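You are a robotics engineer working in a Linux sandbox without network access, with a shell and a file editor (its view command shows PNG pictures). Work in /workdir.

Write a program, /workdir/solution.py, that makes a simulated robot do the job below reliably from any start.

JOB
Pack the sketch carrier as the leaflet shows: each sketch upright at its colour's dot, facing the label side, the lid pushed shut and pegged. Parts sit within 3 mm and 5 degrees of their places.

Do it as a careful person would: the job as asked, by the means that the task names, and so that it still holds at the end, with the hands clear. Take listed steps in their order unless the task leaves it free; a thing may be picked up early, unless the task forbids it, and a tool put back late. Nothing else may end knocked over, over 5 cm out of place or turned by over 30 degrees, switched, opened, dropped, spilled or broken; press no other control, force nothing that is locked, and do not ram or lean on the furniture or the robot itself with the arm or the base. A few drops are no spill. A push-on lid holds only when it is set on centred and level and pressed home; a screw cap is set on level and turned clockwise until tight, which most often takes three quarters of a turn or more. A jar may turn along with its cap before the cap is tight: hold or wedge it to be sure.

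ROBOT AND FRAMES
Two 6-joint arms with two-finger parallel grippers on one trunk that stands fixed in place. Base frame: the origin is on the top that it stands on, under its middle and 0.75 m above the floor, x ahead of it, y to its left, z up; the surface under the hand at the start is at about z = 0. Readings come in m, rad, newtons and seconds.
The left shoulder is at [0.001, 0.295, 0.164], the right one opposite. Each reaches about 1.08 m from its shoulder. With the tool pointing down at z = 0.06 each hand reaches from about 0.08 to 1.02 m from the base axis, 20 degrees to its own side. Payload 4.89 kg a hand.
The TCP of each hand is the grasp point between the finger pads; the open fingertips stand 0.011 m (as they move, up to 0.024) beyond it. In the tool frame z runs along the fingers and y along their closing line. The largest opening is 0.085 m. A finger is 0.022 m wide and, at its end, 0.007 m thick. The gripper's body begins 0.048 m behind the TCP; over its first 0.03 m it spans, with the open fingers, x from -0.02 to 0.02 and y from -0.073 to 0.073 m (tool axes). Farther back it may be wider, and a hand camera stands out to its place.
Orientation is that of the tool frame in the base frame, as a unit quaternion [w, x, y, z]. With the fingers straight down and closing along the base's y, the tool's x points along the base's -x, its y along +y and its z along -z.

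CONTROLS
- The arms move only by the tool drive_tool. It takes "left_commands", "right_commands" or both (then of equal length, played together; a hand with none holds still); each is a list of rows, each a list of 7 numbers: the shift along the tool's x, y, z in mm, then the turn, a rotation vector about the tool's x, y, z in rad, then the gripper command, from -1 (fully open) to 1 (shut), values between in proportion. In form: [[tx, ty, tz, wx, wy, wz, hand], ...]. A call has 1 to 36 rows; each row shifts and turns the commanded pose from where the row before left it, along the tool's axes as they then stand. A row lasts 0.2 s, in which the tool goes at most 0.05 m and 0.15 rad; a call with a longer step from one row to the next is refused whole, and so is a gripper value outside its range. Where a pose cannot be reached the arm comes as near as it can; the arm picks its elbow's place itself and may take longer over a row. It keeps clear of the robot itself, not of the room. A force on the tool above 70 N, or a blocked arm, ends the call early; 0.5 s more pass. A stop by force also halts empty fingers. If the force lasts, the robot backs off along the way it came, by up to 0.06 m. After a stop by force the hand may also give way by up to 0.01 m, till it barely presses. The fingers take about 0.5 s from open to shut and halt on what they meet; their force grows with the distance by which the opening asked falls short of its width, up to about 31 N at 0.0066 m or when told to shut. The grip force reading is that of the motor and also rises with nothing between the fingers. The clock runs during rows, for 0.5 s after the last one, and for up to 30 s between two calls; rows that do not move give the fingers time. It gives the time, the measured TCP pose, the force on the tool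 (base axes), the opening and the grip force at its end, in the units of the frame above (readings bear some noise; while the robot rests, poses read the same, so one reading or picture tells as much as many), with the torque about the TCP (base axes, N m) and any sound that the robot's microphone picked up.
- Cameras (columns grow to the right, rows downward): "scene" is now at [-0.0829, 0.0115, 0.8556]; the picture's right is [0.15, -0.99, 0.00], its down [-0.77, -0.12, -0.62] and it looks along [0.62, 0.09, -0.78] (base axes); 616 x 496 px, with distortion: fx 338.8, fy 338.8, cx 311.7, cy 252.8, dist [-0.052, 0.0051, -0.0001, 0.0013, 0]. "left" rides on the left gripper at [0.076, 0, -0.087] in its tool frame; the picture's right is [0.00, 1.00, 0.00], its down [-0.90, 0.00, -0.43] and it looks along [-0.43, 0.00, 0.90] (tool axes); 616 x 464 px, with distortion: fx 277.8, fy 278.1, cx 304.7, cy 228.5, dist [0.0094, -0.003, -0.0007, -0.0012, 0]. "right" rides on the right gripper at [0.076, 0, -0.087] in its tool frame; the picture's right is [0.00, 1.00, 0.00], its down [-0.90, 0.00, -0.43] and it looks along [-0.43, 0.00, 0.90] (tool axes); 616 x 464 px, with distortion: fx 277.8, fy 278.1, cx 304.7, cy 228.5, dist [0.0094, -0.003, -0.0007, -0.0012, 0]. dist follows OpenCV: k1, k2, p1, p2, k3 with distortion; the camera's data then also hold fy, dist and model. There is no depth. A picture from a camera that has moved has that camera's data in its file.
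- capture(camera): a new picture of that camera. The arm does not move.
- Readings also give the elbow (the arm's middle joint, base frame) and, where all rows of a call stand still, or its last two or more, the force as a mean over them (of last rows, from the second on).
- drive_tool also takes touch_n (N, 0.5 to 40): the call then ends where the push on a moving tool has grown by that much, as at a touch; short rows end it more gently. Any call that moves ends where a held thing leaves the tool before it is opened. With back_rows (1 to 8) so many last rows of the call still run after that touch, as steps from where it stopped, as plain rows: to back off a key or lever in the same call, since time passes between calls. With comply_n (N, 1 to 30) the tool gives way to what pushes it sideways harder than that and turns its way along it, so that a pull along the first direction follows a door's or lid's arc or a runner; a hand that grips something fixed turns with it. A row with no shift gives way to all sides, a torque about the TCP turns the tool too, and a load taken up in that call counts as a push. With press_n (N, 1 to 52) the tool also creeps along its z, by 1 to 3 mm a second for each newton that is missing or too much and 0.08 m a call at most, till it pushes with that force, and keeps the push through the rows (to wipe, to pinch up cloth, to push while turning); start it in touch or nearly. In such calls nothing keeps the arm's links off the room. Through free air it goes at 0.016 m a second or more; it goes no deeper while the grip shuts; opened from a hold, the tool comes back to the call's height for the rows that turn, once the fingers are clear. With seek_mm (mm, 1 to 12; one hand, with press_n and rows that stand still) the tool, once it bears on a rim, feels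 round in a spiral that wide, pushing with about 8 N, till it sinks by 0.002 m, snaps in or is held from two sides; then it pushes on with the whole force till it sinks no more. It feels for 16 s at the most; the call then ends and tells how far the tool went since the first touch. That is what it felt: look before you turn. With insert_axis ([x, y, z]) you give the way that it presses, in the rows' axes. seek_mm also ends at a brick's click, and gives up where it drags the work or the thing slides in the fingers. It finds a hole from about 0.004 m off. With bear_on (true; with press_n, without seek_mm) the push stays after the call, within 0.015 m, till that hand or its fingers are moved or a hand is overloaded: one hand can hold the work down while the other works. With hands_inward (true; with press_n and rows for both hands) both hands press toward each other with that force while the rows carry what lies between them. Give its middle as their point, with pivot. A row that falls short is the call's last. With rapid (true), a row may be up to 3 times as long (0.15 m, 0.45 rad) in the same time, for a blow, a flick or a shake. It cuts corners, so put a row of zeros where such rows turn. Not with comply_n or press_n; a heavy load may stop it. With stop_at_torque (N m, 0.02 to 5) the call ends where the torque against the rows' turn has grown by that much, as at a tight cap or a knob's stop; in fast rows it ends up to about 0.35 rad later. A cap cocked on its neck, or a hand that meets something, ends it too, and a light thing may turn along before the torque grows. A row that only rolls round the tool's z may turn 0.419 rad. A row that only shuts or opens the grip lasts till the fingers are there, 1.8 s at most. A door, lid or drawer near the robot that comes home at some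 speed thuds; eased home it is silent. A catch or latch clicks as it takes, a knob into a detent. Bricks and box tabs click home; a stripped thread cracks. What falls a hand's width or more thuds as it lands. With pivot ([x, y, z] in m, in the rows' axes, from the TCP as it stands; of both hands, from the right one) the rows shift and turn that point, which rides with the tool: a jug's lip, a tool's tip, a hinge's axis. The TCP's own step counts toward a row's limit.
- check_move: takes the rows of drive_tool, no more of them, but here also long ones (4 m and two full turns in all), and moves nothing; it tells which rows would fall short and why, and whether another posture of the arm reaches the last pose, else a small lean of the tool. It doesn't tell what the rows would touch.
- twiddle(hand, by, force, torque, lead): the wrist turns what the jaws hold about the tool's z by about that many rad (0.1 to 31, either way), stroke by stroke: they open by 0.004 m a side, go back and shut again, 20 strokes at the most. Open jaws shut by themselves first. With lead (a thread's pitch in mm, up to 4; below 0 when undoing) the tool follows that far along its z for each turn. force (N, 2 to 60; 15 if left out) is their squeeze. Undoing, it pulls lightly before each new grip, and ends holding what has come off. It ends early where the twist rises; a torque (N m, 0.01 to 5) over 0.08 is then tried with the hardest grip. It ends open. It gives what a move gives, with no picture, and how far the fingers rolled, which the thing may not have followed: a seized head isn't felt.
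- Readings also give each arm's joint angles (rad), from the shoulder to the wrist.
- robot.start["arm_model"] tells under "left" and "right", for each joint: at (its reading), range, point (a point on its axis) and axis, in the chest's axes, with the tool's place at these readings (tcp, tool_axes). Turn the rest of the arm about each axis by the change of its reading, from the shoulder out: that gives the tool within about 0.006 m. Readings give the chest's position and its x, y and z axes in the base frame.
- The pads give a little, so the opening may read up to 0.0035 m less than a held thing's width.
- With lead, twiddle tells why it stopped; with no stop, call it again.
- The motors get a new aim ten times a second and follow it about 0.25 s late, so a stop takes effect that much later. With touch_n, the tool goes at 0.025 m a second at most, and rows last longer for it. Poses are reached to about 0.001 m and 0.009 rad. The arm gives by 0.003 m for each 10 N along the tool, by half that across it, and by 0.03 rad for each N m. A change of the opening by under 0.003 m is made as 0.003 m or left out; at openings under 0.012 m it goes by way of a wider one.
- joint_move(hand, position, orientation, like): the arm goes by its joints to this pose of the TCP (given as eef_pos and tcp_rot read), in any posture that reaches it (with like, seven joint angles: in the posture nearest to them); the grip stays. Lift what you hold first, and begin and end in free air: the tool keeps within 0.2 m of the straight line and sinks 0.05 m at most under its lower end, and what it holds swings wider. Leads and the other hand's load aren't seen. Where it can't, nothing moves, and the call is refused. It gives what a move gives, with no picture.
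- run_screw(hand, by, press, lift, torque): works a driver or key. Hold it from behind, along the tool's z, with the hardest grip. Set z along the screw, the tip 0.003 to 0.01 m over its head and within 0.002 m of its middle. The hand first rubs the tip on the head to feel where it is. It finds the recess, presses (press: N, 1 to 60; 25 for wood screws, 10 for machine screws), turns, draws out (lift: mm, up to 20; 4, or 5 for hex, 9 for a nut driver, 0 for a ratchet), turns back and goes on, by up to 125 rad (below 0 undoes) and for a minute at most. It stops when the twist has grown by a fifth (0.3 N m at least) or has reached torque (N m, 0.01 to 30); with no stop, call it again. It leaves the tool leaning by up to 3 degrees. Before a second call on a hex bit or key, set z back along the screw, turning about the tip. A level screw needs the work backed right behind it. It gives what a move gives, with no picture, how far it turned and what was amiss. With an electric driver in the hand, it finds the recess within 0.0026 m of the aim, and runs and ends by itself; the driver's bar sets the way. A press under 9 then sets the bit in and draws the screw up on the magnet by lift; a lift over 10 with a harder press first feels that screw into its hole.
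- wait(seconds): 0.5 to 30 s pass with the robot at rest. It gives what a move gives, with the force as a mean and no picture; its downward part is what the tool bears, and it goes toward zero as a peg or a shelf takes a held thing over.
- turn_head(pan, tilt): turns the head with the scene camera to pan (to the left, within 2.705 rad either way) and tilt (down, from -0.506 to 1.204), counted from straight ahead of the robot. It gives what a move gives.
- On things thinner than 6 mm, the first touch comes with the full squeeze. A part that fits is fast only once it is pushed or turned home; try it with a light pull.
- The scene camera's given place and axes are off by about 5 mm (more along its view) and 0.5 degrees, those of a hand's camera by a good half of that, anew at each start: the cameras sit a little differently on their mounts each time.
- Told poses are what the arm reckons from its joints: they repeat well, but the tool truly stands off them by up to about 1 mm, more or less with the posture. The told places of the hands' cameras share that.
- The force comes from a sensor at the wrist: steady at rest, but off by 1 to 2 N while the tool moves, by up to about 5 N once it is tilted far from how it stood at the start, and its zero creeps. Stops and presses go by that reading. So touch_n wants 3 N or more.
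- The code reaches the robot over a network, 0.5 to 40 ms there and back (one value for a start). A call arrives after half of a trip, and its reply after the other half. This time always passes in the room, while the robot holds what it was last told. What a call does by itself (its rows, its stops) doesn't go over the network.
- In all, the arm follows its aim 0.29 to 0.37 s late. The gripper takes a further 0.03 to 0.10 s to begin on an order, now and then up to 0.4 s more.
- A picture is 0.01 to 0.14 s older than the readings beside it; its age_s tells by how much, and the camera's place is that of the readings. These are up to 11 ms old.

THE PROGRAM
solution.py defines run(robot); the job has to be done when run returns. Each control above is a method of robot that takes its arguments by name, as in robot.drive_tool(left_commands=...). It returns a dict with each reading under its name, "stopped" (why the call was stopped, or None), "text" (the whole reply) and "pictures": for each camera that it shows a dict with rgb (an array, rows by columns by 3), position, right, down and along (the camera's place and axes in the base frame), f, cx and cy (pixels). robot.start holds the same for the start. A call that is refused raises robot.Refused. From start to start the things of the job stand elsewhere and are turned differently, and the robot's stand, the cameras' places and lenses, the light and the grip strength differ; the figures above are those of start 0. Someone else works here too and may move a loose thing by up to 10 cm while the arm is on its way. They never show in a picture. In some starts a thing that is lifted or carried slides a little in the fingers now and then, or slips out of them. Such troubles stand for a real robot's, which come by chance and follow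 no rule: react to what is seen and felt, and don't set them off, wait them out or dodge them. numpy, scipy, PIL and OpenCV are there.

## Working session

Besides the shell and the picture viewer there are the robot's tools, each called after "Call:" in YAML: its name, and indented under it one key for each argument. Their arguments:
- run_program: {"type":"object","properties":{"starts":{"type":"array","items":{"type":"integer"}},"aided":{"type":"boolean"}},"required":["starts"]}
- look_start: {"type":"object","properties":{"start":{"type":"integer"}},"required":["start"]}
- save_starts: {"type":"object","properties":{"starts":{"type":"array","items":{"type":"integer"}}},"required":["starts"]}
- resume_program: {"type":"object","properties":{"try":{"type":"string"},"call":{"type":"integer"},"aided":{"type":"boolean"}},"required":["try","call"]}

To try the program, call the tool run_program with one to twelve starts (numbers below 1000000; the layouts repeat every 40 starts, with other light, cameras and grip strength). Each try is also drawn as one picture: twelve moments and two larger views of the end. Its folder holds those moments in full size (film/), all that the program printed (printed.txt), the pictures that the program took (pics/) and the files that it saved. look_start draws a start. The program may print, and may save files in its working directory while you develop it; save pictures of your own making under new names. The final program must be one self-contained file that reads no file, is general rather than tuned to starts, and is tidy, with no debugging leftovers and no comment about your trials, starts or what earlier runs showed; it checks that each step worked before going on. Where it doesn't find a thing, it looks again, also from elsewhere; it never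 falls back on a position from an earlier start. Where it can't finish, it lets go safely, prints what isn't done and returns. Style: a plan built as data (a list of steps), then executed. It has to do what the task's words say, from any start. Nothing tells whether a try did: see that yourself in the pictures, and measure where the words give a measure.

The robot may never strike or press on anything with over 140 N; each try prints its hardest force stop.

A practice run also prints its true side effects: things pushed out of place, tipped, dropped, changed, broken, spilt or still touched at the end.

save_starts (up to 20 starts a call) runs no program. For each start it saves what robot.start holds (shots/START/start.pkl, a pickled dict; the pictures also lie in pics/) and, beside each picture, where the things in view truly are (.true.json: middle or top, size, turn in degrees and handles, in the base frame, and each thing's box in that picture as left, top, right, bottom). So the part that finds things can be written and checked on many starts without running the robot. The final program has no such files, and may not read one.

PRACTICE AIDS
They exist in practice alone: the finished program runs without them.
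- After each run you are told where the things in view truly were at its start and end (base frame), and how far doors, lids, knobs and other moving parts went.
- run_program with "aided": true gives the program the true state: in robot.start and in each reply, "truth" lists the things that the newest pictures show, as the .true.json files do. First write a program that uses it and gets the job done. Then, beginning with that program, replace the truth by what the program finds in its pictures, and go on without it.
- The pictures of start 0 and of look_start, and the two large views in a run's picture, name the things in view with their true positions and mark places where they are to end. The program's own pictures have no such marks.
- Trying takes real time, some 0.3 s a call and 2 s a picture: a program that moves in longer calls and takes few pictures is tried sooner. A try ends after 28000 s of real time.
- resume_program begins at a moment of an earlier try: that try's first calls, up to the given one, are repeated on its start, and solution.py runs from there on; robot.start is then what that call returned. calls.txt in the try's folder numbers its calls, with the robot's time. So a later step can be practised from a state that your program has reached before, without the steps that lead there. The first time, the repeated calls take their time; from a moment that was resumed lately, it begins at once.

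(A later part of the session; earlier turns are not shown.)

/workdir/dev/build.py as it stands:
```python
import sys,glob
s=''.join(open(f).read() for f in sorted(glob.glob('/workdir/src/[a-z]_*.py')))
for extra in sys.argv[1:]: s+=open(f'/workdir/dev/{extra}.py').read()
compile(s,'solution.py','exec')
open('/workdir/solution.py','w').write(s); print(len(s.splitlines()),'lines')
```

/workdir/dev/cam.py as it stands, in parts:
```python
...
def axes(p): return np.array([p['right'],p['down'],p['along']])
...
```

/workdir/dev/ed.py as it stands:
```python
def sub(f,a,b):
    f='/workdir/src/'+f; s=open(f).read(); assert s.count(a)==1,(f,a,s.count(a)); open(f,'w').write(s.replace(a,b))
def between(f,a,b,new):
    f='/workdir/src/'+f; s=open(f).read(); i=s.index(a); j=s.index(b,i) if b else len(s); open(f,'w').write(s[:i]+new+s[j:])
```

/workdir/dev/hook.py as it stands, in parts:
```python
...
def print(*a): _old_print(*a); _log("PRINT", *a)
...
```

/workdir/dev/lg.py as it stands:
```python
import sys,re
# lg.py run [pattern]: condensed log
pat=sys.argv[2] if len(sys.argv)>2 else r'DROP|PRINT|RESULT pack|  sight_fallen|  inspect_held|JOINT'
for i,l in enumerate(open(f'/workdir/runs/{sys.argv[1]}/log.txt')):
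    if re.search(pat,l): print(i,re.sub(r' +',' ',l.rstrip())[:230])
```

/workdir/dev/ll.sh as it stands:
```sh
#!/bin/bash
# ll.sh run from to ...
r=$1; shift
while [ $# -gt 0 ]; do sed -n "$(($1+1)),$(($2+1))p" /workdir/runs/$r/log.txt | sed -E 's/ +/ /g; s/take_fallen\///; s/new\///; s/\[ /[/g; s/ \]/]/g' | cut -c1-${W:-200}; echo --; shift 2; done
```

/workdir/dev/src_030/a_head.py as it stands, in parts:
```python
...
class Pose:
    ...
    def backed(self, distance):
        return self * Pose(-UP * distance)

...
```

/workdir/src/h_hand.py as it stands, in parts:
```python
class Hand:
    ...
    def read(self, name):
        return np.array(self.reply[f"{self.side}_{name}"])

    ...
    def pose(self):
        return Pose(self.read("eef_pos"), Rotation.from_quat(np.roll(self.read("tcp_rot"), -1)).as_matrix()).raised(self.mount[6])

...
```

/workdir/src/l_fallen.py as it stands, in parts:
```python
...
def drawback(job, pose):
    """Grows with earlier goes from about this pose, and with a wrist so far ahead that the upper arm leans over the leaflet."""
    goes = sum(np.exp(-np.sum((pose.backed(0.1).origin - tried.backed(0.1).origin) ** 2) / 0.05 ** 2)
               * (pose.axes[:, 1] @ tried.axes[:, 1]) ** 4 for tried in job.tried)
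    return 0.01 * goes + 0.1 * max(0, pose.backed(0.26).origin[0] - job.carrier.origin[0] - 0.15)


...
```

```bash
cd /workdir; python3 - <<'E'
exec(open('dev/ed.py').read())
between('l_fallen.py','def drawback(job, pose):','def best_first','''def drawback(job, pose):
    """Grows with earlier goes from about this pose, and with a wrist so far ahead that the upper arm leans over the leaflet."""
    def likeness(tried, back, spread):
        apart = np.linalg.norm(pose.backed(back).origin - tried.backed(back).origin)
        return np.exp(-(apart / spread) ** 2) * (pose.axes[:, 1] @ tried.axes[:, 1]) ** 4

    again = sum(0.01 * likeness(tried, 0.1, 0.05) + 0.035 * likeness(tried, -0.02, 0.02) for tried in job.tried)
    return again + 0.1 * max(0, pose.backed(0.26).origin[0] - job.carrier.origin[0] - 0.15)


''')
E
python3 dev/build.py hook exp_inject
```

```text
1970 lines
```

Call:
run_program:
  starts: [2,6,13,23]
  aided: true

```text
start 2: the program ran to its end; ended at 357 s after 298 calls; force stops 0; side effects: none; picture: runs/034_start2/film.png
truly, at the start (base frame, m): pink sea sketch middle [0.511, -0.22, 0.056], turned 90.0 degrees; yellow sea sketch middle [0.401, 0.355, 0.056], turned 90.0 degrees; blue sea sketch middle [0.401, -0.22, 0.056], turned 90.0 degrees; green sea sketch middle [0.511, 0.355, 0.056], turned 90.0 degrees; orange sea sketch middle [0.621, -0.22, 0.056], turned 90.0 degrees; purple sea sketch middle [0.621, 0.355, 0.056], turned 90.0 degrees; sliding lid middle [0.588, 0.186, 0.023], turned 90.0 degrees; locking peg middle [0.589, -0.125, 0.027], turned 112.0 degrees; sketch carrier middle [0.465, 0.006, 0.065], turned 90.0 degrees; sketch carrier work board middle [0.5, 0.05, 0.015], turned 90.0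 degrees; sketch carrier leaflet middle [0.189, 0.066, 0.133], turned 84.0 degrees
truly, at the end (base frame, m): pink sea sketch middle [0.519, 0.0, 0.062], turned 91.0 degrees; yellow sea sketch middle [0.5, -0.001, 0.062], turned -89.0 degrees; blue sea sketch middle [0.474, -0.186, 0.024], turned 91.0 degrees; green sea sketch middle [0.51, 0.355, 0.056], turned 90.0 degrees; orange sea sketch middle [0.62, -0.22, 0.056], turned 90.0 degrees; purple sea sketch middle [0.62, 0.355, 0.056], turned 90.0 degrees; sliding lid middle [0.588, 0.186, 0.023], turned 90.0 degrees; locking peg middle [0.589, -0.125, 0.027], turned 112.0 degrees; sketch carrier leaflet middle [0.189, 0.066, 0.133], turned 84.0 degrees
pack the pink sketch: injected drop
pack the yellow sketch: injected drop
pack the blue sketch: injected drop
pack the blue sketch: it doesn't tip up
pack the blue sketch: there is no room for the fingers round it
pack the blue sketch: there is no room for the fingers round it
Not done: pack the blue sketch; pack the green sketch; pack the orange sketch; pack the purple sketch; take the hands away

start 6: the program ran to its end; ended at 211 s after 170 calls; force stops 0; side effects: none; picture: runs/034_start6/film.png
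truly, at the start (base frame, m): pink sea sketch middle [0.561, -0.22, 0.056], turned 90.0 degrees; yellow sea sketch middle [0.451, 0.355, 0.056], turned 90.0 degrees; blue sea sketch middle [0.451, -0.22, 0.056], turned 90.0 degrees; green sea sketch middle [0.561, 0.355, 0.056], turned 90.0 degrees; orange sea sketch middle [0.671, -0.22, 0.056], turned 90.0 degrees; purple sea sketch middle [0.671, 0.355, 0.056], turned 90.0 degrees; sliding lid middle [0.673, 0.2, 0.023], turned 2.0 degrees; locking peg middle [0.618, -0.034, 0.027], turned -103.0 degrees; sketch carrier middle [0.515, 0.006, 0.065], turned 90.0 degrees; sketch carrier work board middle [0.55, 0.05, 0.015], turned 90.0 degrees; sketch carrier leaflet middle [0.216, 0.048, 0.133], turned 85.0 degrees
truly, at the end (base frame, m): pink sea sketch middle [0.567, 0.0, 0.062], turned 90.0 degrees; yellow sea sketch middle [0.552, 0.306, 0.055], turned -90.0 degrees; blue sea sketch middle [0.451, -0.22, 0.056], turned 90.0 degrees; green sea sketch middle [0.562, 0.355, 0.055], turned 90.0 degrees; orange sea sketch middle [0.671, -0.22, 0.056], turned 90.0 degrees; purple sea sketch middle [0.671, 0.355, 0.056], turned 90.0 degrees; sliding lid middle [0.673, 0.2, 0.023], turned 2.0 degrees; sketch carrier leaflet middle [0.216, 0.048, 0.133], turned 85.0 degrees
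pack the pink sketch: injected drop
pack the yellow sketch: injected drop
pack the yellow sketch: the fingers missed it
pack the yellow sketch: the fingers missed it
pack the yellow sketch: the fingers missed it
Not done: pack the yellow sketch; pack the blue sketch; pack the green sketch; pack the orange sketch; pack the purple sketch; take the hands away

start 13: the program ran to its end; ended at 239 s after 197 calls; force stops 0; side effects: none; picture: runs/034_start13/film.png
truly, at the start (base frame, m): pink sea sketch middle [0.611, -0.17, 0.056], turned 90.0 degrees; yellow sea sketch middle [0.501, 0.405, 0.056], turned 90.0 degrees; blue sea sketch middle [0.501, -0.17, 0.056], turned 90.0 degrees; green sea sketch middle [0.611, 0.405, 0.056], turned 90.0 degrees; orange sea sketch middle [0.721, -0.17, 0.056], turned 90.0 degrees; purple sea sketch middle [0.721, 0.405, 0.056], turned 90.0 degrees; sliding lid middle [0.692, 0.25, 0.023], turned 176.0 degrees; locking peg middle [0.694, -0.076, 0.027], turned -45.0 degrees; sketch carrier middle [0.565, 0.056, 0.065], turned 90.0 degrees; sketch carrier work board middle [0.6, 0.1, 0.015], turned 90.0 degrees; sketch carrier leaflet middle [0.307, -0.025, 0.133], turned 90.0 degrees
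truly, at the end (base frame, m): pink sea sketch middle [0.558, -0.163, 0.021], turned 90.0 degrees; yellow sea sketch middle [0.501, 0.405, 0.056], turned 90.0 degrees; blue sea sketch middle [0.501, -0.17, 0.056], turned 90.0 degrees; green sea sketch middle [0.611, 0.405, 0.056], turned 90.0 degrees; orange sea sketch middle [0.721, -0.17, 0.056], turned 90.0 degrees; purple sea sketch middle [0.721, 0.405, 0.056], turned 90.0 degrees; sliding lid middle [0.692, 0.25, 0.023], turned 177.0 degrees; locking peg middle [0.694, -0.076, 0.027], turned -45.0 degrees; sketch carrier leaflet middle [0.307, -0.025, 0.133], turned 90.0 degrees
pack the pink sketch: injected drop
pack the pink sketch: there is no room for the fingers round it
pack the pink sketch: there is no room for the fingers round it
pack the pink sketch: there is no room for the fingers round it
Not done: pack the pink sketch; pack the yellow sketch; pack the blue sketch; pack the green sketch; pack the orange sketch; pack the purple sketch; take the hands away

start 23: the program ran to its end; ended at 753 s after 529 calls; force stops 0; side effects: none; picture: runs/034_start23/film.png
truly, at the start (base frame, m): pink sea sketch middle [0.611, -0.32, 0.056], turned 90.0 degrees; yellow sea sketch middle [0.501, 0.255, 0.056], turned 90.0 degrees; blue sea sketch middle [0.501, -0.32, 0.056], turned 90.0 degrees; green sea sketch middle [0.611, 0.255, 0.056], turned 90.0 degrees; orange sea sketch middle [0.721, -0.32, 0.056], turned 90.0 degrees; purple sea sketch middle [0.721, 0.255, 0.056], turned 90.0 degrees; sliding lid middle [0.688, 0.086, 0.023], turned 90.0 degrees; locking peg middle [0.731, -0.138, 0.027], turned 146.0 degrees; sketch carrier middle [0.565, -0.094, 0.065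], turned 90.0 degrees; sketch carrier work board middle [0.6, -0.05, 0.015], turned 90.0 degrees; sketch carrier leaflet middle [0.274, -0.048, 0.133], turned 85.0 degrees
truly, at the end (base frame, m): pink sea sketch middle [0.62, -0.101, 0.062], turned 91.0 degrees; yellow sea sketch middle [0.6, -0.102, 0.062], turned 91.0 degrees; blue sea sketch middle [0.58, -0.102, 0.062], turned 91.0 degrees; green sea sketch middle [0.666, 0.138, 0.029], turned 31.0 degrees; orange sea sketch middle [0.72, -0.32, 0.056], turned 90.0 degrees; purple sea sketch middle [0.72, 0.255, 0.056], turned 90.0 degrees; sliding lid middle [0.688, 0.086, 0.023], turned 90.0 degrees; sketch carrier leaflet middle [0.275, -0.048, 0.133], turned 86.0 degrees
pack the pink sketch: injected drop
pack the yellow sketch: injected drop
pack the blue sketch: injected drop
pack the green sketch: injected drop
pack the green sketch: stopped in row 33 (right hand): the arm was blocked (upper arm on something outside); the commanded pose is now the measured one
pack the green sketch: it slipped out of the left hand
pack the green sketch: it slipped out of the left hand
Not done: pack the green sketch; pack the orange sketch; pack the purple sketch; take the hands away
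```

```bash
cd /workdir; for s in 2 6 13 23; do echo "## $s"; python3 dev/lg.py 034_start$s; done
```

```text
## 2
52 DROP pink (5, 8)
53 PRINT pack the pink sketch: injected drop
85 RESULT pack the pink sketch True
99 DROP yellow (12, 15)
100 PRINT pack the yellow sketch: injected drop
134 RESULT pack the yellow sketch True
148 DROP blue (8, 11)
149 PRINT pack the blue sketch: injected drop
194  sight_fallen [ 473.8 -184.9 24.2] y-179.4 t74.6,0.1
202 PRINT pack the blue sketch: it doesn't tip up
228  sight_fallen [ 474.5 -186.2 24.5] y-179.2 t74.3,0.2
229 PRINT pack the blue sketch: there is no room for the fingers round it
255  sight_fallen [ 474.5 -186.3 24.5] y-179.2 t74.4,0.2
256 PRINT pack the blue sketch: there is no room for the fingers round it
258 RESULT pack the blue sketch False
259 PRINT Not done: pack the blue sketch; pack the green sketch; pack the orange sketch; pack the purple sketch; take the hands away
## 6
52 DROP pink (7, 10)
53 PRINT pack the pink sketch: injected drop
88 RESULT pack the pink sketch True
102 DROP yellow (12, 15)
103 PRINT pack the yellow sketch: injected drop
121 PRINT pack the yellow sketch: the fingers missed it
139 PRINT pack the yellow sketch: the fingers missed it
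157 PRINT pack the yellow sketch: the fingers missed it
159 RESULT pack the yellow sketch False
160 PRINT Not done: pack the yellow sketch; pack the blue sketch; pack the green sketch; pack the orange sketch; pack the purple sketch; take the hands away
## 13
52 DROP pink (6, 9)
53 PRINT pack the pink sketch: injected drop
110  sight_fallen [ 557.9 -162.3 21.6] y-177.2 t78.6,0.6
111 PRINT pack the pink sketch: there is no room for the fingers round it
137  sight_fallen [ 557.8 -162.4 21.5] y-177.7 t78.8,0.5
138 PRINT pack the pink sketch: there is no room for the fingers round it
164  sight_fallen [ 557.9 -162.2 21.6] y-178.5 t78.6,0.3
165 PRINT pack the pink sketch: there is no room for the fingers round it
167 RESULT pack the pink sketch False
168 PRINT Not done: pack the pink sketch; pack the yellow sketch; pack the blue sketch; pack the green sketch; pack the orange sketch; pack the purple sketch; take the hands away
## 23
52 DROP pink (6, 9)
53 PRINT pack the pink sketch: injected drop
85 RESULT pack the pink sketch True
99 DROP yellow (7, 10)
100 PRINT pack the yellow sketch: injected drop
149  sight_fallen [518.4 237. 28. ] y-0.7 t70.8,-0.5
158  inspect_held [-36.7 -0. 75.3] top[99.8 -0. 6.3] guess [-32.4 -0. 76.5] [100. -0. -0.]
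171  inspect_held [-1.4 -0. 50.7] top[ 0.2 -0. -100. ] guess [ 0. -0. 50.] [ -0. -0. -100.]
190 RESULT pack the yellow sketch True
206 DROP blue (8, 11)
207 PRINT pack the blue sketch: injected drop
233  sight_fallen [ 574.6 -242.3 24.1] y174.8 t74.7,0.1
246  inspect_held [18.7 0. 63.9] top[ 7.3 0. -99.7] guess [22.5 0. 59. ] [ -0. 0. -100.]
259  inspect_held [-0.4 -0. 68.1] top[100. -0. -0.2] guess [ 0. -0. 67.5] [100. -0. -0.]
272  inspect_held [-0.5 -0. 50.2] top[ -0.2 -0. -100. ] guess [ 0. 0. 50.] [ -0. -0. -100.]
291 RESULT pack the blue sketch True
305 DROP green (9, 12)
306 PRINT pack the green sketch: injected drop
331  sight_fallen [546.9 138.9 11.8] y151.8 t89.7,-0.2
338 PRINT pack the green sketch: stopped in row 33 (right hand): the arm was blocked (upper arm on something outside); the commanded pose is now the measured one
364  sight_fallen [539.6 139.1 12.1] y-174.4 t89.8,0.0
379 PRINT pack the green sketch: it slipped out of the left hand
406  sight_fallen [545.7 153.2 11.9] y122.3 t89.8,-0.1
422 PRINT pack the green sketch: it slipped out of the left hand
426 RESULT pack the green sketch False
427 PRINT Not done: pack the green sketch; pack the orange sketch; pack the purple sketch; take the hands away
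```

```bash
cd /workdir; W=170 dev/ll.sh 034_start2 188 202; W=200 dev/ll.sh 034_start6 102 121;  W=170 dev/ll.sh 034_start23 331 339 364 380 406 423
```

```text
 223.3 r locate_fallen/sight_fallen [500.9 -185.6 211.] e[-0.1 -0.5 -0.] r[0.3 -0. -0.4] F[0.1 -0.3 -0.1] gap14.7 
 PIC 43 right locate_fallen/sight_fallen TRUTH 
 find_fallen 1.00 [473.6 -185.3 24.4] y-0.2 t-74.3,-0.4 n[27. -0.1 -96.3] top[96.3 2.1 27.]
 231.7 r locate_fallen/sight_fallen [450.1 -185.8 211.4] e[0.5 0.2 -0.3] r[-0.2 -0.1 -0.2] F[1.2 0. -0.5] gap14.7 
 PIC 44 right locate_fallen/sight_fallen TRUTH 
 find_fallen 0.79 [473.9 -184.6 24.] y1.4 t-74.8,0.1 n[26.2 0.7 -96.5] top[96.5 1.9 26.3]
 sight_fallen [473.8 -184.9 24.2] y-179.4 t74.6,0.1
 244.6 r tip_up_and_pinch [478.1 -169.8 84.3] e[0.1 0.1 0.4] r[0.3 -0.3 -0.1] F[0.8 0. -0.2] gap85.1 
 249.1 r tip_up_and_pinch/park [360. -340. 380.] e[-0.5 0.8 0.1] r[0.1 0.1 0.2] F[0.7 0.1 -0.6] gap85.1 
 254.6 l tip_up_and_pinch [478.1 -169.8 84.3] e[-0.9 -0.1 -0.9] r[-0.3 0.1 -0.2] F[0.1 0.1 0.5] gap84.9 
 256.6 l tip_up_and_pinch/tip_up [464.5 -170.1 44.6] e[0. -0. -0.1] r[0.1 0.4 0.1] F[0.1 0.1 0.7] gap84.9 
 258.7 l tip_up_and_pinch/tip_up [464.5 -170.1 19.6] e[0.1 -0.1 15.3] r[0.2 0.4 0.] F[0.8 -0.3 1.8] gap84.9 TOUCH 
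 260.1 l tip_up_and_pinch/tip_up [470.2 -170. 31.6] e[-1.4 0.4 2.6] r[0.1 0.4 -0.1] F[-3.5 2.3 6.8] gap85.6 
 263.7 l tip_up_and_pinch/tip_up [478.9 -169.7 54.6] e[-0.8 0.3 -0.6] r[-0. -0.2 -0.1] F[0.2 -0.2 -0.2] gap84.9 
PRINT pack the blue sketch: it doesn't tip up
--
DROP yellow (12, 15)
PRINT pack the yellow sketch: injected drop
 128.9 l clear_hands/clear/park [360. 340. 380.] e[0.5 0.7 0.1] r[0. -0.2 -0.4] F[0.3 -0.5 0.] gap20.0 
 132.9 l sketch_is_packed/watch_carrier [547.1 5.9 210.] e[-0.5 0.9 0.1] r[0.2 -0.1 0.1] F[0.1 0.4 1.] gap20.0 
 PIC 25 left sketch_is_packed/watch_carrier TRUTH yellow [544. 306. 54.] y-96.0 t164; green [562. 355. 55.] y90.0 t3
 fit_carrier 6 [518. 5.2 0.] y0.4 t0.0,0.0
 edge_shows False
 136.3 l take_standing/locate_standing/sight_standing [362.8 324.5 210.] e[0.9 0.6 -0.] r[0.2 0.2 0.2] F[-0.3 0. 0.9] gap14.9 
 PIC 26 left take_standing/locate_standing/sight_standing TRUTH 
 find_sketch [544. 306.8 56.7] y175.0 t14.2,-0.2
 138.8 l take_standing/locate_standing/sight_standing [404. 276.8 210.] e[0.5 0.2 0.7] r[-0.2 -0. -0.4] F[0.4 0. 0.8] gap14.9 
 PIC 27 left take_standing/locate_standing/sight_standing TRUTH 
 find_sketch [545.8 306.5 56.3] y174.4 t12.3,-0.0
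 141.4 l take_standing/take_standing [569. 304.2 163.8] e[1.1 -0.1 0.2] r[-0.2 0.2 -0.2] F[0.7 -0.1 0.6] gap40.0 
 142.2 l take_standing/take/reach_for [561.6 304.9 129.6] e[-0.8 -0. -0.1] r[-0.2 0. -0.2] F[1. -0.3 0.2] gap40.0 
 143.9 l take_standing/take/reach_for [556.3 305.4 105.2] e[0.2 0.6 -0.3] r[-0.2 -0. -0.2] F[0.8 -0.4 0.6] gap40.0 
 150.1 l take_standing/take_standing/take [556.3 305.4 105.2] e[3.6 0.5 1.] r[0.2 -1.3 1.8] F[10.3 0.7 -0.3] gap9.7 
 152.5 l take_standing/take_standing/take [556.3 305.4 105.2] e[5. 0.8 1.1] r[0.3 -2.3 4.1] F[0.3 -0.3 0.5] gap40.5 
 153.7 l take_standing/take_standing/take [561.6 304.9 129.6] e[-1.1 -0.2 -0.5] r[0.3 -2.3 4.1] F[0.2 0.4 0.] gap40.5 
PRINT pack the yellow sketch: the fingers missed it
--
 sight_fallen [546.9 138.9 11.8] y151.8 t89.7,-0.2
 511.7 l tip_up_and_pinch [532.8 153.9 69.3] e[0.3 -0.1 0.1] r[0. 0. -0.] F[-0.2 0.7 -0.5] gap85.1 
 514.2 l tip_up_and_pinch/tip_up [552.6 153.9 34.2] e[-0.3 -0.3 0.4] r[0.1 -0.2 -0.1] F[0.7 0.4 0.] gap85.1 
 516.5 l tip_up_and_pinch/tip_up [552.6 153.9 9.2] e[-0. -0.5 13.9] r[0.1 -0.2 -0.1] F[0.6 0. 1.1] gap85.1 TOUCH 
 518.2 l tip_up_and_pinch/tip_up [546.6 153.9 18.1] e[0.8 -0.2 4.8] r[0.1 0. -0.1] F[0.1 1.1 10.7] gap85.6 
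 522.0 l tip_up_and_pinch/tip_up [532.2 153.9 37.4] e[1.1 0.3 3.6] r[-0.2 0.5 0.] F[2.3 1.8 7.8] gap85.6 
 530.1 r tip_up_and_pinch/close_on [594.8 94.3 80.5] e[-6. 1.6 85.3] r[11.7 -0.1 0.1] F[1. -2.3 -0.9] gap19.6 stopped in row 33 (right hand): the arm was blocked (upper a
PRINT pack the green sketch: stopped in row 33 (right hand): the arm was blocked (upper arm on something outside); the commanded pose is now the measured one
 537.8 l clear_hands/clear/park [360. 340. 380.] e[3.3 0.6 2.6] r[-0.2 0.7 0.1] F[0.4 0.2 -0.8] gap85.1 
--
 sight_fallen [539.6 139.1 12.1] y-174.4 t89.8,0.0
 589.3 l tip_up_and_pinch [553.3 124.1 69.8] e[0.1 -0.5 0.4] r[-0.3 -0.1 0.1] F[1.3 -0.5 -0.1] gap85.1 
 597.4 l tip_up_and_pinch/park [360. 340. 380.] e[0.8 0.4 -0.7] r[-0.1 0.2 -0.2] F[0.7 0.8 -1.] gap85.1 
 605.0 r tip_up_and_pinch [553.3 124.1 69.8] e[0.3 0.4 0.6] r[0.3 -0. 0.2] F[0.8 -0.8 0.] gap84.9 
 607.2 r tip_up_and_pinch/tip_up [533.7 124.1 34.6] e[0.3 0.2 0.4] r[-0.2 -0.2 0.4] F[-0.1 0.3 0.4] gap84.9 
 609.4 r tip_up_and_pinch/tip_up [533.7 124.1 9.6] e[0.3 0. 15.2] r[-0.3 0. 0.4] F[0.4 0.2 1.5] gap85.1 TOUCH 
 610.9 r tip_up_and_pinch/tip_up [539.7 124.1 19.7] e[-0.9 0.8 4.4] r[0.3 0.4 -0.3] F[-4.4 -1.4 10.6] gap85.6 
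 614.6 r tip_up_and_pinch/tip_up [553.9 124.1 39.2] e[0.4 0.7 2.4] r[0.3 -0.7 -0.2] F[0. 0.9 5.5] gap86.0 
 625.6 l tip_up_and_pinch/close_on [551.1 226.1 68.] e[-0.9 -0.1 -1.3] r[-0.3 0.3 0.] F[-1.9 -1.1 0.2] gap22.8 
 626.5 l tip_up_and_pinch/close_on/reach_for [551.1 226.1 68.] e[-1.1 -0.1 -1.3] r[-0.1 0. -0.] F[-2. -1.1 0.3] gap22.8 
 628.2 l tip_up_and_pinch/close_on/reach_for [543.8 208.3 51.9] e[-0.6 -0.3 -0.7] r[-0.1 0.2 0.] F[-0.6 -0.6 -0.8] gap22.8 
 629.9 l tip_up_and_pinch/close_on [543.8 208.3 51.9] e[-0.6 0.4 -0.9] r[-0.5 0.1 0.] F[-1.7 2. 0.3] gap8.5 
 631.6 r tip_up_and_pinch [577.2 124.5 95.8] e[-0.6 -1. -1.4] r[0.1 0.1 -0.2] F[0.6 -1.2 -0.6] gap84.9 
 638.5 r tip_up_and_pinch/park [360. -340. 380.] e[-0.8 1. -0.8] r[0.2 0.3 -0.2] F[0.5 0.4 -0.1] gap84.9 
 640.3 l lift [543.8 208.3 290.] e[-0.5 0.3 -96.1] r[0. 0.1 0.] F[-1.4 -0.2 -0.8] gap0.0 stopped in row 7 (left hand): the held thing left the tool; the commanded pose is
PRINT pack the green sketch: it slipped out of the left hand
 642.0 l clear_hands/clear/release [543.3 208.6 193.9] e[0. 0. 0.] r[0. 0. 0.] F[-1.3 -0.2 -0.9] gap9.9 
--
 sight_fallen [545.7 153.2 11.9] y122.3 t89.8,-0.1
 698.7 l tip_up_and_pinch [562.7 164.4 69.6] e[-0.1 0.1 0.2] r[-0.1 -0. -0.1] F[1.1 0. -0.5] gap85.1 
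 706.4 l tip_up_and_pinch/park [360. 340. 380.] e[-0.3 -0.2 -0.5] r[0.1 0.1 0.3] F[0.2 -0.3 -1.2] gap85.1 
 713.2 r tip_up_and_pinch [562.7 164.4 69.6] e[-2.4 0.8 -0.5] r[0.2 0. 0.1] F[0.8 -1.8 -0.1] gap84.9 
 715.3 r tip_up_and_pinch/tip_up [543.7 169.2 34.4] e[-1.5 0.6 0.] r[0.1 0.2 0.2] F[0.2 0. 0.6] gap84.9 
 717.5 r tip_up_and_pinch/tip_up [543.7 169.2 9.4] e[-0.6 0.3 14.8] r[0.2 0.2 0.2] F[0.3 0. 1.6] gap85.1 TOUCH 
 719.2 r tip_up_and_pinch/tip_up [549.5 167.7 19.2] e[-0.6 0.1 4.9] r[0.2 0.4 0.2] F[-2.2 -2.4 10.1] gap85.6 
 723.0 r tip_up_and_pinch/tip_up [563.3 164.3 38.7] e[-0.4 1. 3.4] r[-0.3 -0.5 0.1] F[-0.6 -1.2 5.2] gap85.6 
 728.5 l tip_up_and_pinch/close_on [578.8 234.6 67.2] e[0.3 0.9 -0.4] r[0.1 0.1 0.3] F[-1.1 -0.6 -1.4] gap23.2 
 729.5 l tip_up_and_pinch/close_on/reach_for [578.8 234.6 67.2] e[0.2 0.9 -0.2] r[0.1 0. 0.3] F[-1.1 -0.6 -1.3] gap23.2 
 731.2 l tip_up_and_pinch/close_on/reach_for [567.2 219.3 51.2] e[0.6 1.5 -0.3] r[-0.2 0.1 0.4] F[0.7 2.6 -0.4] gap23.2 
 732.9 l tip_up_and_pinch/close_on [567.2 219.3 51.2] e[0.5 1.2 -0.8] r[0.1 0.2 0.5] F[0.1 2.8 -0.6] gap8.0 
 734.6 r tip_up_and_pinch [585.6 159.3 95.7] e[-0.2 -0.3 -2.2] r[-0.1 0.1 0.2] F[1.1 -1.7 -0.6] gap84.9 
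 741.0 r tip_up_and_pinch/park [360. -340. 380.] e[-0.6 1. -0.2] r[0.2 0.3 -0.2] F[0.3 0. 0.] gap84.9 
 743.7 l lift [567.2 219.3 290.] e[0.1 0.8 -0.3] r[-0.2 0.1 0.] F[-1.1 -0.7 -1.] gap2.8 
 746.9 l inspect_held [599.5 151.2 242.7] e[-5.6 12.5 47.3] r[4.7 15.2 10.2] F[-1.1 0.8 -1.5] gap0.0 stopped in row 13 (left hand): the held thing left the tool; the comm
PRINT pack the green sketch: it slipped out of the left hand
 748.6 l clear_hands/clear/release [593.9 163.7 289.9] e[0. -0.1 0.] r[0. 0. 0.] F[-1.3 0.9 -1.7] gap9.9 
--
```

```bash
cd /workdir; cat dev/show.py; grep -n "PIC" runs/034_start13/log.txt | sed -n 12,30p | cut -c1-150; grep -n PIC runs/034_start6/log.txt | tail -8 | cut -c1-150
```

```text
from common import *
# show.py cols scale run:n,n,n run:n ...
ims=[]
for a in sys.argv[3:]:
    r,ns=a.split(':')
    for n in ns.split(','):
        im=np.clip(rp(r,int(n))[0].rgb,0,255).astype(np.uint8).copy(); cv2.putText(im,f'{r} {n}',(5,18),0,0.6,(255,0,0),2); ims.append(im)
mont(ims,int(sys.argv[1]),scale=float(sys.argv[2]))
36:   PIC 12 right calibrate TRUTH 
38:   PIC 13 right calibrate TRUTH 
42:   PIC 14 scene sketch_spots/pictures/scene TRUTH 
45:   PIC 15 right take_standing/locate_standing/sight_standing TRUTH 
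48:   PIC 16 right take_standing/take_standing/locate_standing TRUTH 
57:   PIC 17 left sketch_is_packed/watch_carrier TRUTH pink [ 558. -163.   21.] y90.0 t101; lid [692. 250.  23.] y177.0 t0
62:   PIC 18 right take_standing/locate_standing/sight_standing TRUTH 
65:   PIC 19 right take_standing/locate_standing/sight_standing TRUTH 
68:   PIC 20 right take_standing/locate_standing/sight_standing TRUTH 
70:   PIC 21 scene sketch_spots/pictures/scene TRUTH 
74:   PIC 22 left locate_fallen/sight_standing TRUTH 
76:   PIC 23 scene sketch_spots/pictures/scene TRUTH 
80:   PIC 24 right locate_fallen/sight_standing TRUTH 
82:   PIC 25 scene sketch_spots/pictures/scene TRUTH 
86:   PIC 26 left locate_fallen/sight_standing TRUTH 
88:   PIC 27 scene sketch_spots/pictures/scene TRUTH 
92:   PIC 28 right locate_fallen/sight_standing TRUTH 
94:   PIC 29 scene sketch_spots/pictures/scene TRUTH 
98:   PIC 30 left locate_fallen/sight_standing TRUTH 
111:   PIC 26 left take_standing/locate_standing/sight_standing TRUTH 
114:   PIC 27 left take_standing/locate_standing/sight_standing TRUTH 
125:   PIC 28 left sketch_is_packed/watch_carrier TRUTH pink [567.   0.  62.] y90.0 t0; yellow [552. 306.  55.] y-90.0 t168; green [562. 355.  56.] y9
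129:   PIC 29 left take_standing/locate_standing/sight_standing TRUTH 
132:   PIC 30 left take_standing/locate_standing/sight_standing TRUTH 
143:   PIC 31 left sketch_is_packed/watch_carrier TRUTH green [562. 355.  55.] y90.0 t3
147:   PIC 32 left take_standing/locate_standing/sight_standing TRUTH 
150:   PIC 33 left take_standing/locate_standing/sight_standing TRUTH 
```

```bash
cd /workdir/dev; python3 show.py 3 0.8 034_start6:26,27,30 034_start2:43 034_start13:18,20
```

```text
(no output)
```

View /workdir/dev/m.png

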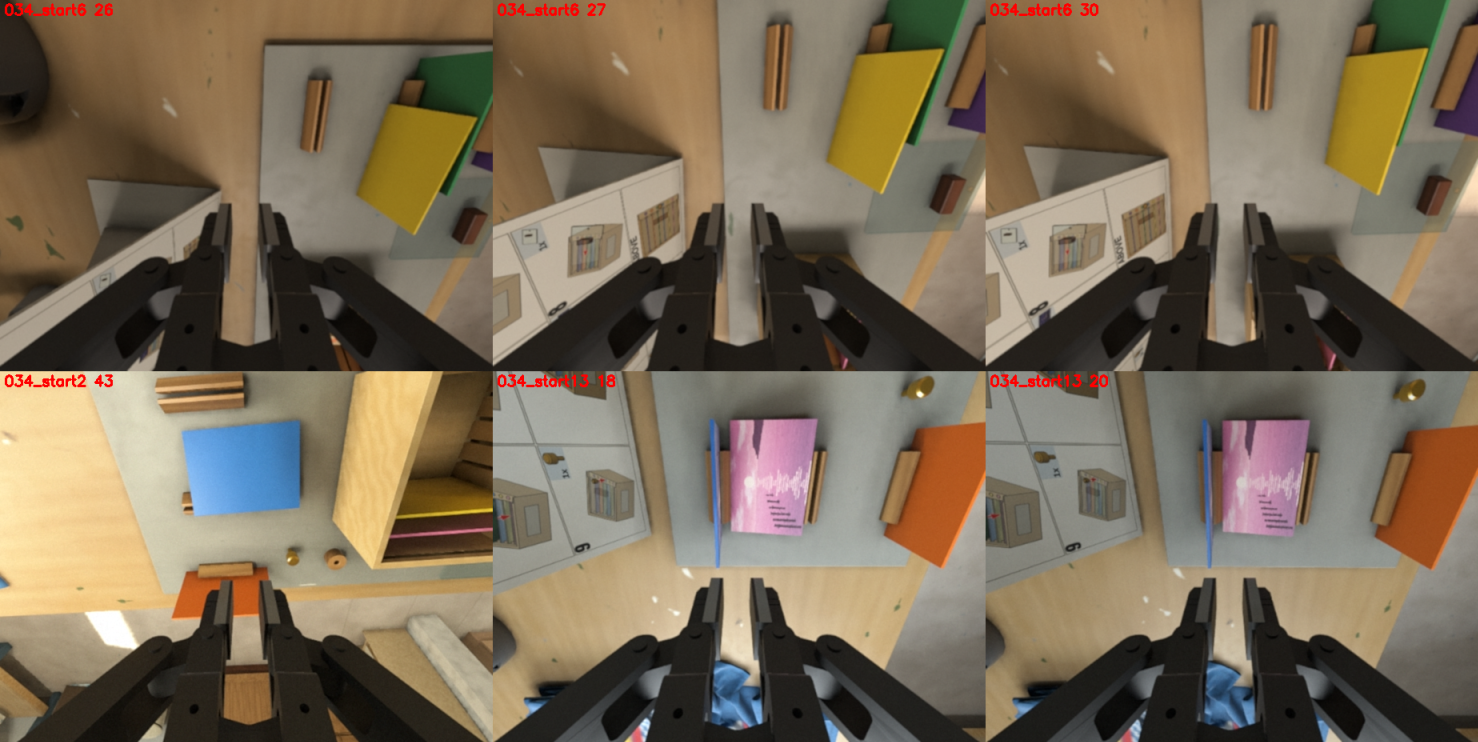

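```bash
cd /workdir; grep -l "left the tool\|slipped" runs/0{14,15,16,17,30}_*/log.txt runs/0{14,15,16,17,30}_*/printed.txt 2>/dev/null | cut -d/ -f2 | sort -u | while read r; do echo "## $r"; grep -n "left the tool" runs/$r/log.txt | sed -E 's/ +/ /g' | cut -c1-170; n=$(grep -n "left the tool" runs/$r/log.txt | head -1 | cut -d: -f1); [ -n "$n" ] && tail -n +$n runs/$r/log.txt | grep -m2 "TRUTH [a-z]" | sed -E 's/ +/ /g' | cut -c1-200; done
```

```text
## 015_start1
199: 242.5 l pack_sketch/insert_sketch/watch_carrier [526.6 35.8 240. ] e[ 55. 103.6 -0.1] r[ 0.1 0.1 -0.7] F[-0.6 0.4 0.3] gap0.0 stopped in row 9 (left hand): the held 
 PIC 36 left sketch_is_packed/watch_carrier/look TRUTH purple [581. 234. 16.] y97.0 t94
## 015_start10
78: 91.5 l pack_sketch/take_sketch/lift [502.4 353.5 240. ] e[ -0.4 -0.2 -41.1] r[ 0.1 0. -0.1] F[-0.1 -0.2 0.2] gap0.0 stopped in row 5 (left hand): the held thing left 
 PIC 20 left sketch_is_packed/watch_carrier/look TRUTH yellow [502. 356. 56.] y90.0 t3
 PIC 24 left insert_sketch/watch_carrier/look TRUTH yellow [597. -9. 188.] y90.0 t0
## 015_start7
224: 268.7 l shut_lid/slide_lid_in/lift [587.9 204.9 240. ] e[ 0.1 -0.1 -0.7] r[-0.1 -0.1 -0.3] F[ 0.1 0.3 -0.8] gap0.0 stopped in row 8 (left hand): the held thing left 
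 PIC 39 left lid_in_groove/watch_carrier/look TRUTH lid [588. 185. 23.] y90.0 t0
 PIC 42 left slide_lid_in/watch_carrier/look TRUTH lid [467. 171. 151.] y92.0 t0
## 016_start10
## 017_start21
168: 205.4 r pack_sketch/take_sketch/lift [ 623. -270.6 240. ] e[ -0.1 0. -19. ] r[-0.1 -0.1 0.1] F[-0.6 -0.3 -0.7] gap0.0 stopped in row 6 (right hand): the held thing l
 PIC 32 left sketch_is_packed/watch_carrier/look TRUTH orange [ 568. -270. 21.] y90.0 t101
## 017_start22
169: 199.7 r pack_sketch/insert_sketch/watch_carrier [487. -12.4 240. ] e[ 54.8 -61.4 -0.3] r[-0.3 -0.2 -0.4] F[ 0.4 -0.1 -0.7] gap0.0 stopped in row 7 (right hand): the 
 PIC 32 left sketch_is_packed/watch_carrier/look TRUTH orange [ 565. -148. 25.] y98.0 t90
## 017_start23
78: 91.1 l pack_sketch/take_sketch/lift [501.8 255.7 240. ] e[ 0.5 0.2 -41. ] r[-0. -0.2 -0.3] F[-0.4 1. -1.8] gap0.0 stopped in row 5 (left hand): the held thing left th
189: 230.2 r pack_sketch/take_sketch/lift [ 722.2 -320.7 240. ] e[ -0.2 0. -40.6] r[-0. -0.2 0. ] F[ 0. 0.4 -0.1] gap0.0 stopped in row 5 (right hand): the held thing lef
 PIC 20 left sketch_is_packed/watch_carrier/look TRUTH yellow [502. 254. 56.] y90.0 t3
 PIC 24 left insert_sketch/watch_carrier/look TRUTH yellow [ 595. -111. 183.] y90.0 t0
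## 030_start30
293: 378.9 r peg_lid/lift [621.4 -69.4 240. ] e[ 0.4 0. -94.5] r[ 0. 0. -0.1] F[ 0.1 -0.7 -0.9] gap0.0 stopped in row 5 (right hand): the held thing left the tool; the co
 PIC 55 right peg_lid/peg_is_home/watch_carrier TRUTH peg [620. -65. 27.] y12.0 t0
 PIC 60 right peg_lid/insert_peg/watch_carrier TRUTH peg [522. 124. 186.] y13.0 t12
## 030_start37
271: 358.6 r peg_lid/lift [ 688.2 -156.4 240. ] e[ -0.1 0.3 -95.1] r[-0.2 -0. 0.1] F[-0.6 0.1 -0.6] gap0.0 stopped in row 5 (right hand): the held thing left the tool; th
 PIC 51 right peg_lid/peg_is_home/watch_carrier TRUTH peg [ 688. -156. 27.] y14.0 t0
 PIC 56 right peg_lid/insert_peg/watch_carrier TRUTH peg [521. 24. 189.] y14.0 t1
## 030_start39
274: 357.0 r peg_lid/lift [653.4 -45.2 240. ] e[ -0.4 -0.4 -18.6] r[ 0.1 -0.1 0.3] F[ 0.2 -0.5 0. ] gap0.0 stopped in row 8 (right hand): the held thing left the tool; th
 PIC 52 right peg_lid/peg_is_home/watch_carrier TRUTH peg [667. -38. 13.] y36.0 t113grep: runs/016_start10/log.txt: No such file or directory
grep: runs/016_start10/log.txt: No such file or directory
```

```bash
cd /workdir; for r in $(ls runs | grep -E "^0(18|19|2[0-9]|34)"); do [ -f runs/$r/log.txt ] && python3 - $r <<'E'
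import sys,re
r=sys.argv[1]; L=open(f'/workdir/runs/{r}/log.txt').read().split('\n')
for i,l in enumerate(L):
    if l.startswith('DROP'):
        w=l.split()
        if len(w)<2: continue
        n=w[1]; pose=None; res=None; pr=[]
        for m in L[i+1:]:
            if m.startswith('DROP'): break
            g=re.search(n+r' (\[[^\]]*\] y\S+ t\d+)',m)
            if g and pose is None and 'TRUTH' in m: pose=re.sub(' +',' ',g.group(1))
            if m.startswith('RESULT'): res=m.split()[-1]; break
            if m.startswith('PRINT') and 'injected' not in m: pr.append(m.split(': ',1)[1][:28])
        print(r,n,pose,res,pr[:3])
E
done
```

```text
020_start0 pink [ 560. -221. 56.] y90.0 t0 None []
020_start0 yellow [450. 357. 56.] y90.0 t0 None []
020_start0 blue [ 452. -224. 56.] y90.0 t3 None []
020_start0 green [504. 317. 25.] y91.0 t88 None []
020_start0 orange [ 668. -239. 56.] y90.0 t3 None []
020_start0 purple [469. 10. 116.] y108.0 t80 None []
020_start12 pink [ 508. -221. 21.] y90.0 t101 None []
020_start12 yellow [464. 329. 30.] y73.0 t74 None []
020_start12 blue [ 366. -217. 9.] y89.0 t99 None []
020_start12 green [534. 358. 30.] y91.0 t96 None []
020_start12 orange [ 585. -152. 25.] y98.0 t73 None []
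020_start12 purple [625. 355. 23.] y91.0 t104 None []
020_start20 pink [ 614. -230. 82.] y90.0 t76 None []
020_start20 yellow [644. 54. 26.] y-110.0 t91 None []
020_start20 blue [ 498. -317. 56.] y90.0 t3 None []
020_start20 green [610. 234. 56.] y90.0 t0 None []
020_start20 orange [ 526. -200. 114.] y81.0 t88 None []
020_start20 purple [581. 87. 26.] y145.0 t77 None []
020_start26 pink [ 558. -262. 56.] y90.0 t3 None []
020_start26 yellow [448. 304. 56.] y90.0 t3 None []
020_start26 blue [ 448. -213. 27.] y-157.0 t70 None []
020_start26 green [463. 167. 12.] y164.0 t90 None []
020_start26 orange [470. -60. 119.] y54.0 t82 None []
020_start26 purple [520. 153. 16.] y95.0 t91 None []
020_start3 pink [ 558. -177. 56.] y90.0 t3 None []
020_start3 yellow [508. 318. 21.] y90.0 t79 None []
020_start3 blue [ 450. -222. 56.] y91.0 t0 None []
020_start3 green [479. 161. 12.] y91.0 t90 None []
020_start3 orange [502. -8. 127.] y94.0 t45 None []
020_start3 purple [668. 345. 56.] y90.0 t3 None []
020_start5 pink [ 562. -221. 56.] y90.0 t3 None []
020_start5 yellow [533. 229. 14.] y91.0 t87 None []
020_start5 blue [ 512. -175. 22.] y90.0 t77 None []
020_start5 green [511. 358. 22.] y93.0 t103 None []
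020_start5 orange [ 670. -219. 56.] y90.0 t0 None []
020_start5 purple [608. 299. 24.] y89.0 t79 None []
021_start13 pink [612. 42. 127.] y89.0 t46 None []
021_start13 yellow [502. 412. 56.] y90.0 t3 None []
021_start13 blue [589. 43. 124.] y93.0 t49 None []
021_start13 green [625. 223. 27.] y-178.0 t90 None []
021_start13 orange [ 632. -113. 26.] y94.0 t71 None []
021_start13 purple [601. 301. 29.] y68.0 t102 None []
021_start2 pink [ 512. -145. 56.] y90.0 t2 None []
021_start2 yellow [500. 166. 15.] y90.0 t86 None []
021_start2 blue [ 399. -215. 56.] y90.0 t2 None []
021_start2 green [432. 48. 116.] y109.0 t83 None []
021_start2 orange [545. -94. 55.] y73.0 t12 None []
021_start2 purple [457. 152. 15.] y90.0 t94 None []
021_start23 pink [ 566. -267. 23.] y90.0 t104 None []
021_start23 yellow [500. 256. 56.] y90.0 t0 None []
021_start23 blue [ 499. -315. 56.] y90.0 t2 None []
021_start23 green [528. 93. 12.] y-107.0 t90 None []
021_start23 orange [ 654. -294. 23.] y90.0 t76 None []
021_start23 purple [588. 233. 28.] y13.0 t93 None []
021_start27 pink [ 559. -167. 56.] y90.0 t2 None []
021_start27 yellow [551. 196. 15.] y89.0 t86 None []
021_start27 blue [514. 42. 127.] y69.0 t49 None []
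021_start27 green [571. 236. 28.] y169.0 t88 None []
021_start27 orange [577. -84. 52.] y93.0 t25 None []
021_start27 purple [459. 168. 64.] y83.0 t92 None []
021_start6 pink [ 498. -164. 22.] y93.0 t77 None []
021_start6 yellow [548. 170. 12.] y88.0 t90 None []
021_start6 blue [ 450. -236. 56.] y90.0 t0 None []
021_start6 green [503. 284. 23.] y91.0 t84 None []
021_start6 orange [ 632. -110. 23.] y83.0 t90 None []
021_start6 purple [507. 156. 15.] y90.0 t90 None []
023_start2 pink [ 574. -159. 22.] y89.0 t76 False ['the left hand fell short', 'the right hand cannot reach ', 'the right hand cannot reach ']
023_start2 blue [ 402. -220. 56.] y90.0 t3 True []
023_start2 green [451. 246. 12.] y93.0 t90 False ['it slipped out of the right ', 'it slipped out of the right ', 'stopped in row 33 (left hand']
023_start2 orange [ 537. -180. 31.] y91.0 t87 False ['the left hand fell short', 'the left hand fell short', 'there is no room for the fin']
023_start2 purple [444. 274. 24.] y-97.0 t101 False ['it slipped out of the left h', 'it slipped out of the left h', 'it slipped out of the left h']
028_start2 pink [ 514. -158. 71.] y91.0 t16 False ["its painted face doesn't sho", "its painted face doesn't sho", "it doesn't go into its slot"]
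029_start2 pink [ 567. -129. 53.] y11.0 t78 True []
029_start2 yellow [493. 191. 15.] y91.0 t87 False ["the hands are in each other'", 'stopped in row 28 (left hand', 'the right hand fell short']
029_start6 pink [ 560. -172. 56.] y91.0 t0 True []
029_start6 yellow [559. 150. 14.] y90.0 t87 False ['the right hand fell short', 'the right hand fell short', 'it slipped out of the left h']
034_start13 pink [ 558. -163. 21.] y90.0 t101 False ['there is no room for the fin', 'there is no room for the fin', 'there is no room for the fin']
034_start2 pink [ 512. -221. 56.] y90.0 t3 True []
034_start2 yellow [475. 261. 56.] y-92.0 t180 True []
034_start2 blue [ 473. -184. 24.] y91.0 t75 False ["it doesn't tip up", 'there is no room for the fin', 'there is no room for the fin']
034_start23 pink [ 609. -324. 56.] y90.0 t2 True []
034_start23 yellow [519. 236. 28.] y88.0 t70 True []
034_start23 blue [ 575. -242. 23.] y85.0 t75 True []
034_start23 green [548. 138. 12.] y90.0 t90 False ['stopped in row 33 (right han', 'it slipped out of the left h', 'it slipped out of the left h']
034_start6 pink [ 561. -178. 56.] y90.0 t2 True []
034_start6 yellow [544. 306. 54.] y-96.0 t164 False ['the fingers missed it', 'the fingers missed it', 'the fingers missed it']
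```

```bash
cd /workdir; ls -t dev | head -40; cat dev/common.py; grep -n "find_fallen\|sight_fallen" runs/021_start13/log.txt | head -8 | cut -c1-200
```

```text
m.png
t_tmp.py
exp_peg.py
hook.py
t_peg4.py
src_030
e4.py
t_hand1.py
e3.py
lg.py
exp_inject.py
e2.py
t_arm4.py
exp_tilt.py
exp_peek.py
ll.sh
e1.py
t_fall4.py
src_017
t_fall3.py
t_fall2.py
m2.png
fallset.py
exp_drops2.py
faces.pkl
t_face.py
t_fall.py
t_drops.py
exp_drops.py
exp_corner.py
baseline_016.py
t_lid4.py
ed.py
t_sk3.py
t_held3.py
t_held2.py
exp_rel.py
show.py
common.py
build.py
import sys,pickle,time,glob,json,os
exec(''.join(open(f).read() for f in sorted(glob.glob('/workdir/src/[a-g]_*.py'))))
np.set_printoptions(suppress=True,precision=2,linewidth=220)
MOUNTS=pickle.load(open('/workdir/dev/mounts.pkl','rb'))
RUNS=['011_start1','011_start2','011_start3','011_start6','011_start8','011_start10','011_start12','011_start21']
def tdict(l): return {t['name'].replace(' sea sketch','').replace('sketch carrier ','').replace('sketch ','').replace('sliding ','').replace('locking ',''):t for t in l or []}
def truth(s):
    T={}
    for f in glob.glob(f'/workdir/shots/{s}/pics/*.true.json'):
        d=json.load(open(f)); d=d if isinstance(d,list) else d.get('things',d.get('truth'))
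        T.update(tdict(d))
    return T
def shot(s,cam): return View(pickle.load(open(f'/workdir/shots/{s}/start.pkl','rb'))['pictures'][cam])
def pic(r,n,h=None):
    p=pickle.load(open(f'/workdir/runs/{r}/{n}.pkl','rb'))
    v=View(p,MOUNTS[r,h]) if h else View(p); v.p=p
    return v,tdict(p['truth'])
def mont(ims,cols,f='/workdir/dev/m.png',scale=1):
    ims=[np.clip(i,0,255).astype(np.uint8) for i in ims]; ims=[i if i.ndim==3 else np.dstack([i]*3) for i in ims]
    H=max(i.shape[0] for i in ims); W=max(i.shape[1] for i in ims)
    ims=[np.pad(i,((0,H-i.shape[0]),(0,W-i.shape[1]),(0,0))) for i in ims]
    ims+=[np.zeros_like(ims[0])]*(-len(ims)%cols)
    im=np.vstack([np.hstack(ims[i:i+cols]) for i in range(0,len(ims),cols)])
    cv2.imwrite(f,cv2.resize(im,None,fx=scale,fy=scale,interpolation=cv2.INTER_CUBIC if scale>1 else cv2.INTER_AREA)[:,:,::-1])
def rp(run,n):
    p=pickle.load(open(f'/workdir/runs/{run}/p{n:03d}.pkl','rb'))
    v=View(p,p['mount']) if 'mount' in p else View(p); v.p=p
    return v,tdict(p['truth'])
def logpics(run,pat):
    import re
    return [int(l.split()[1]) for l in open(f'/workdir/runs/{run}/log.txt') if l.startswith('   PIC') and re.search(pat,l.split('TRUTH')[0])]
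```

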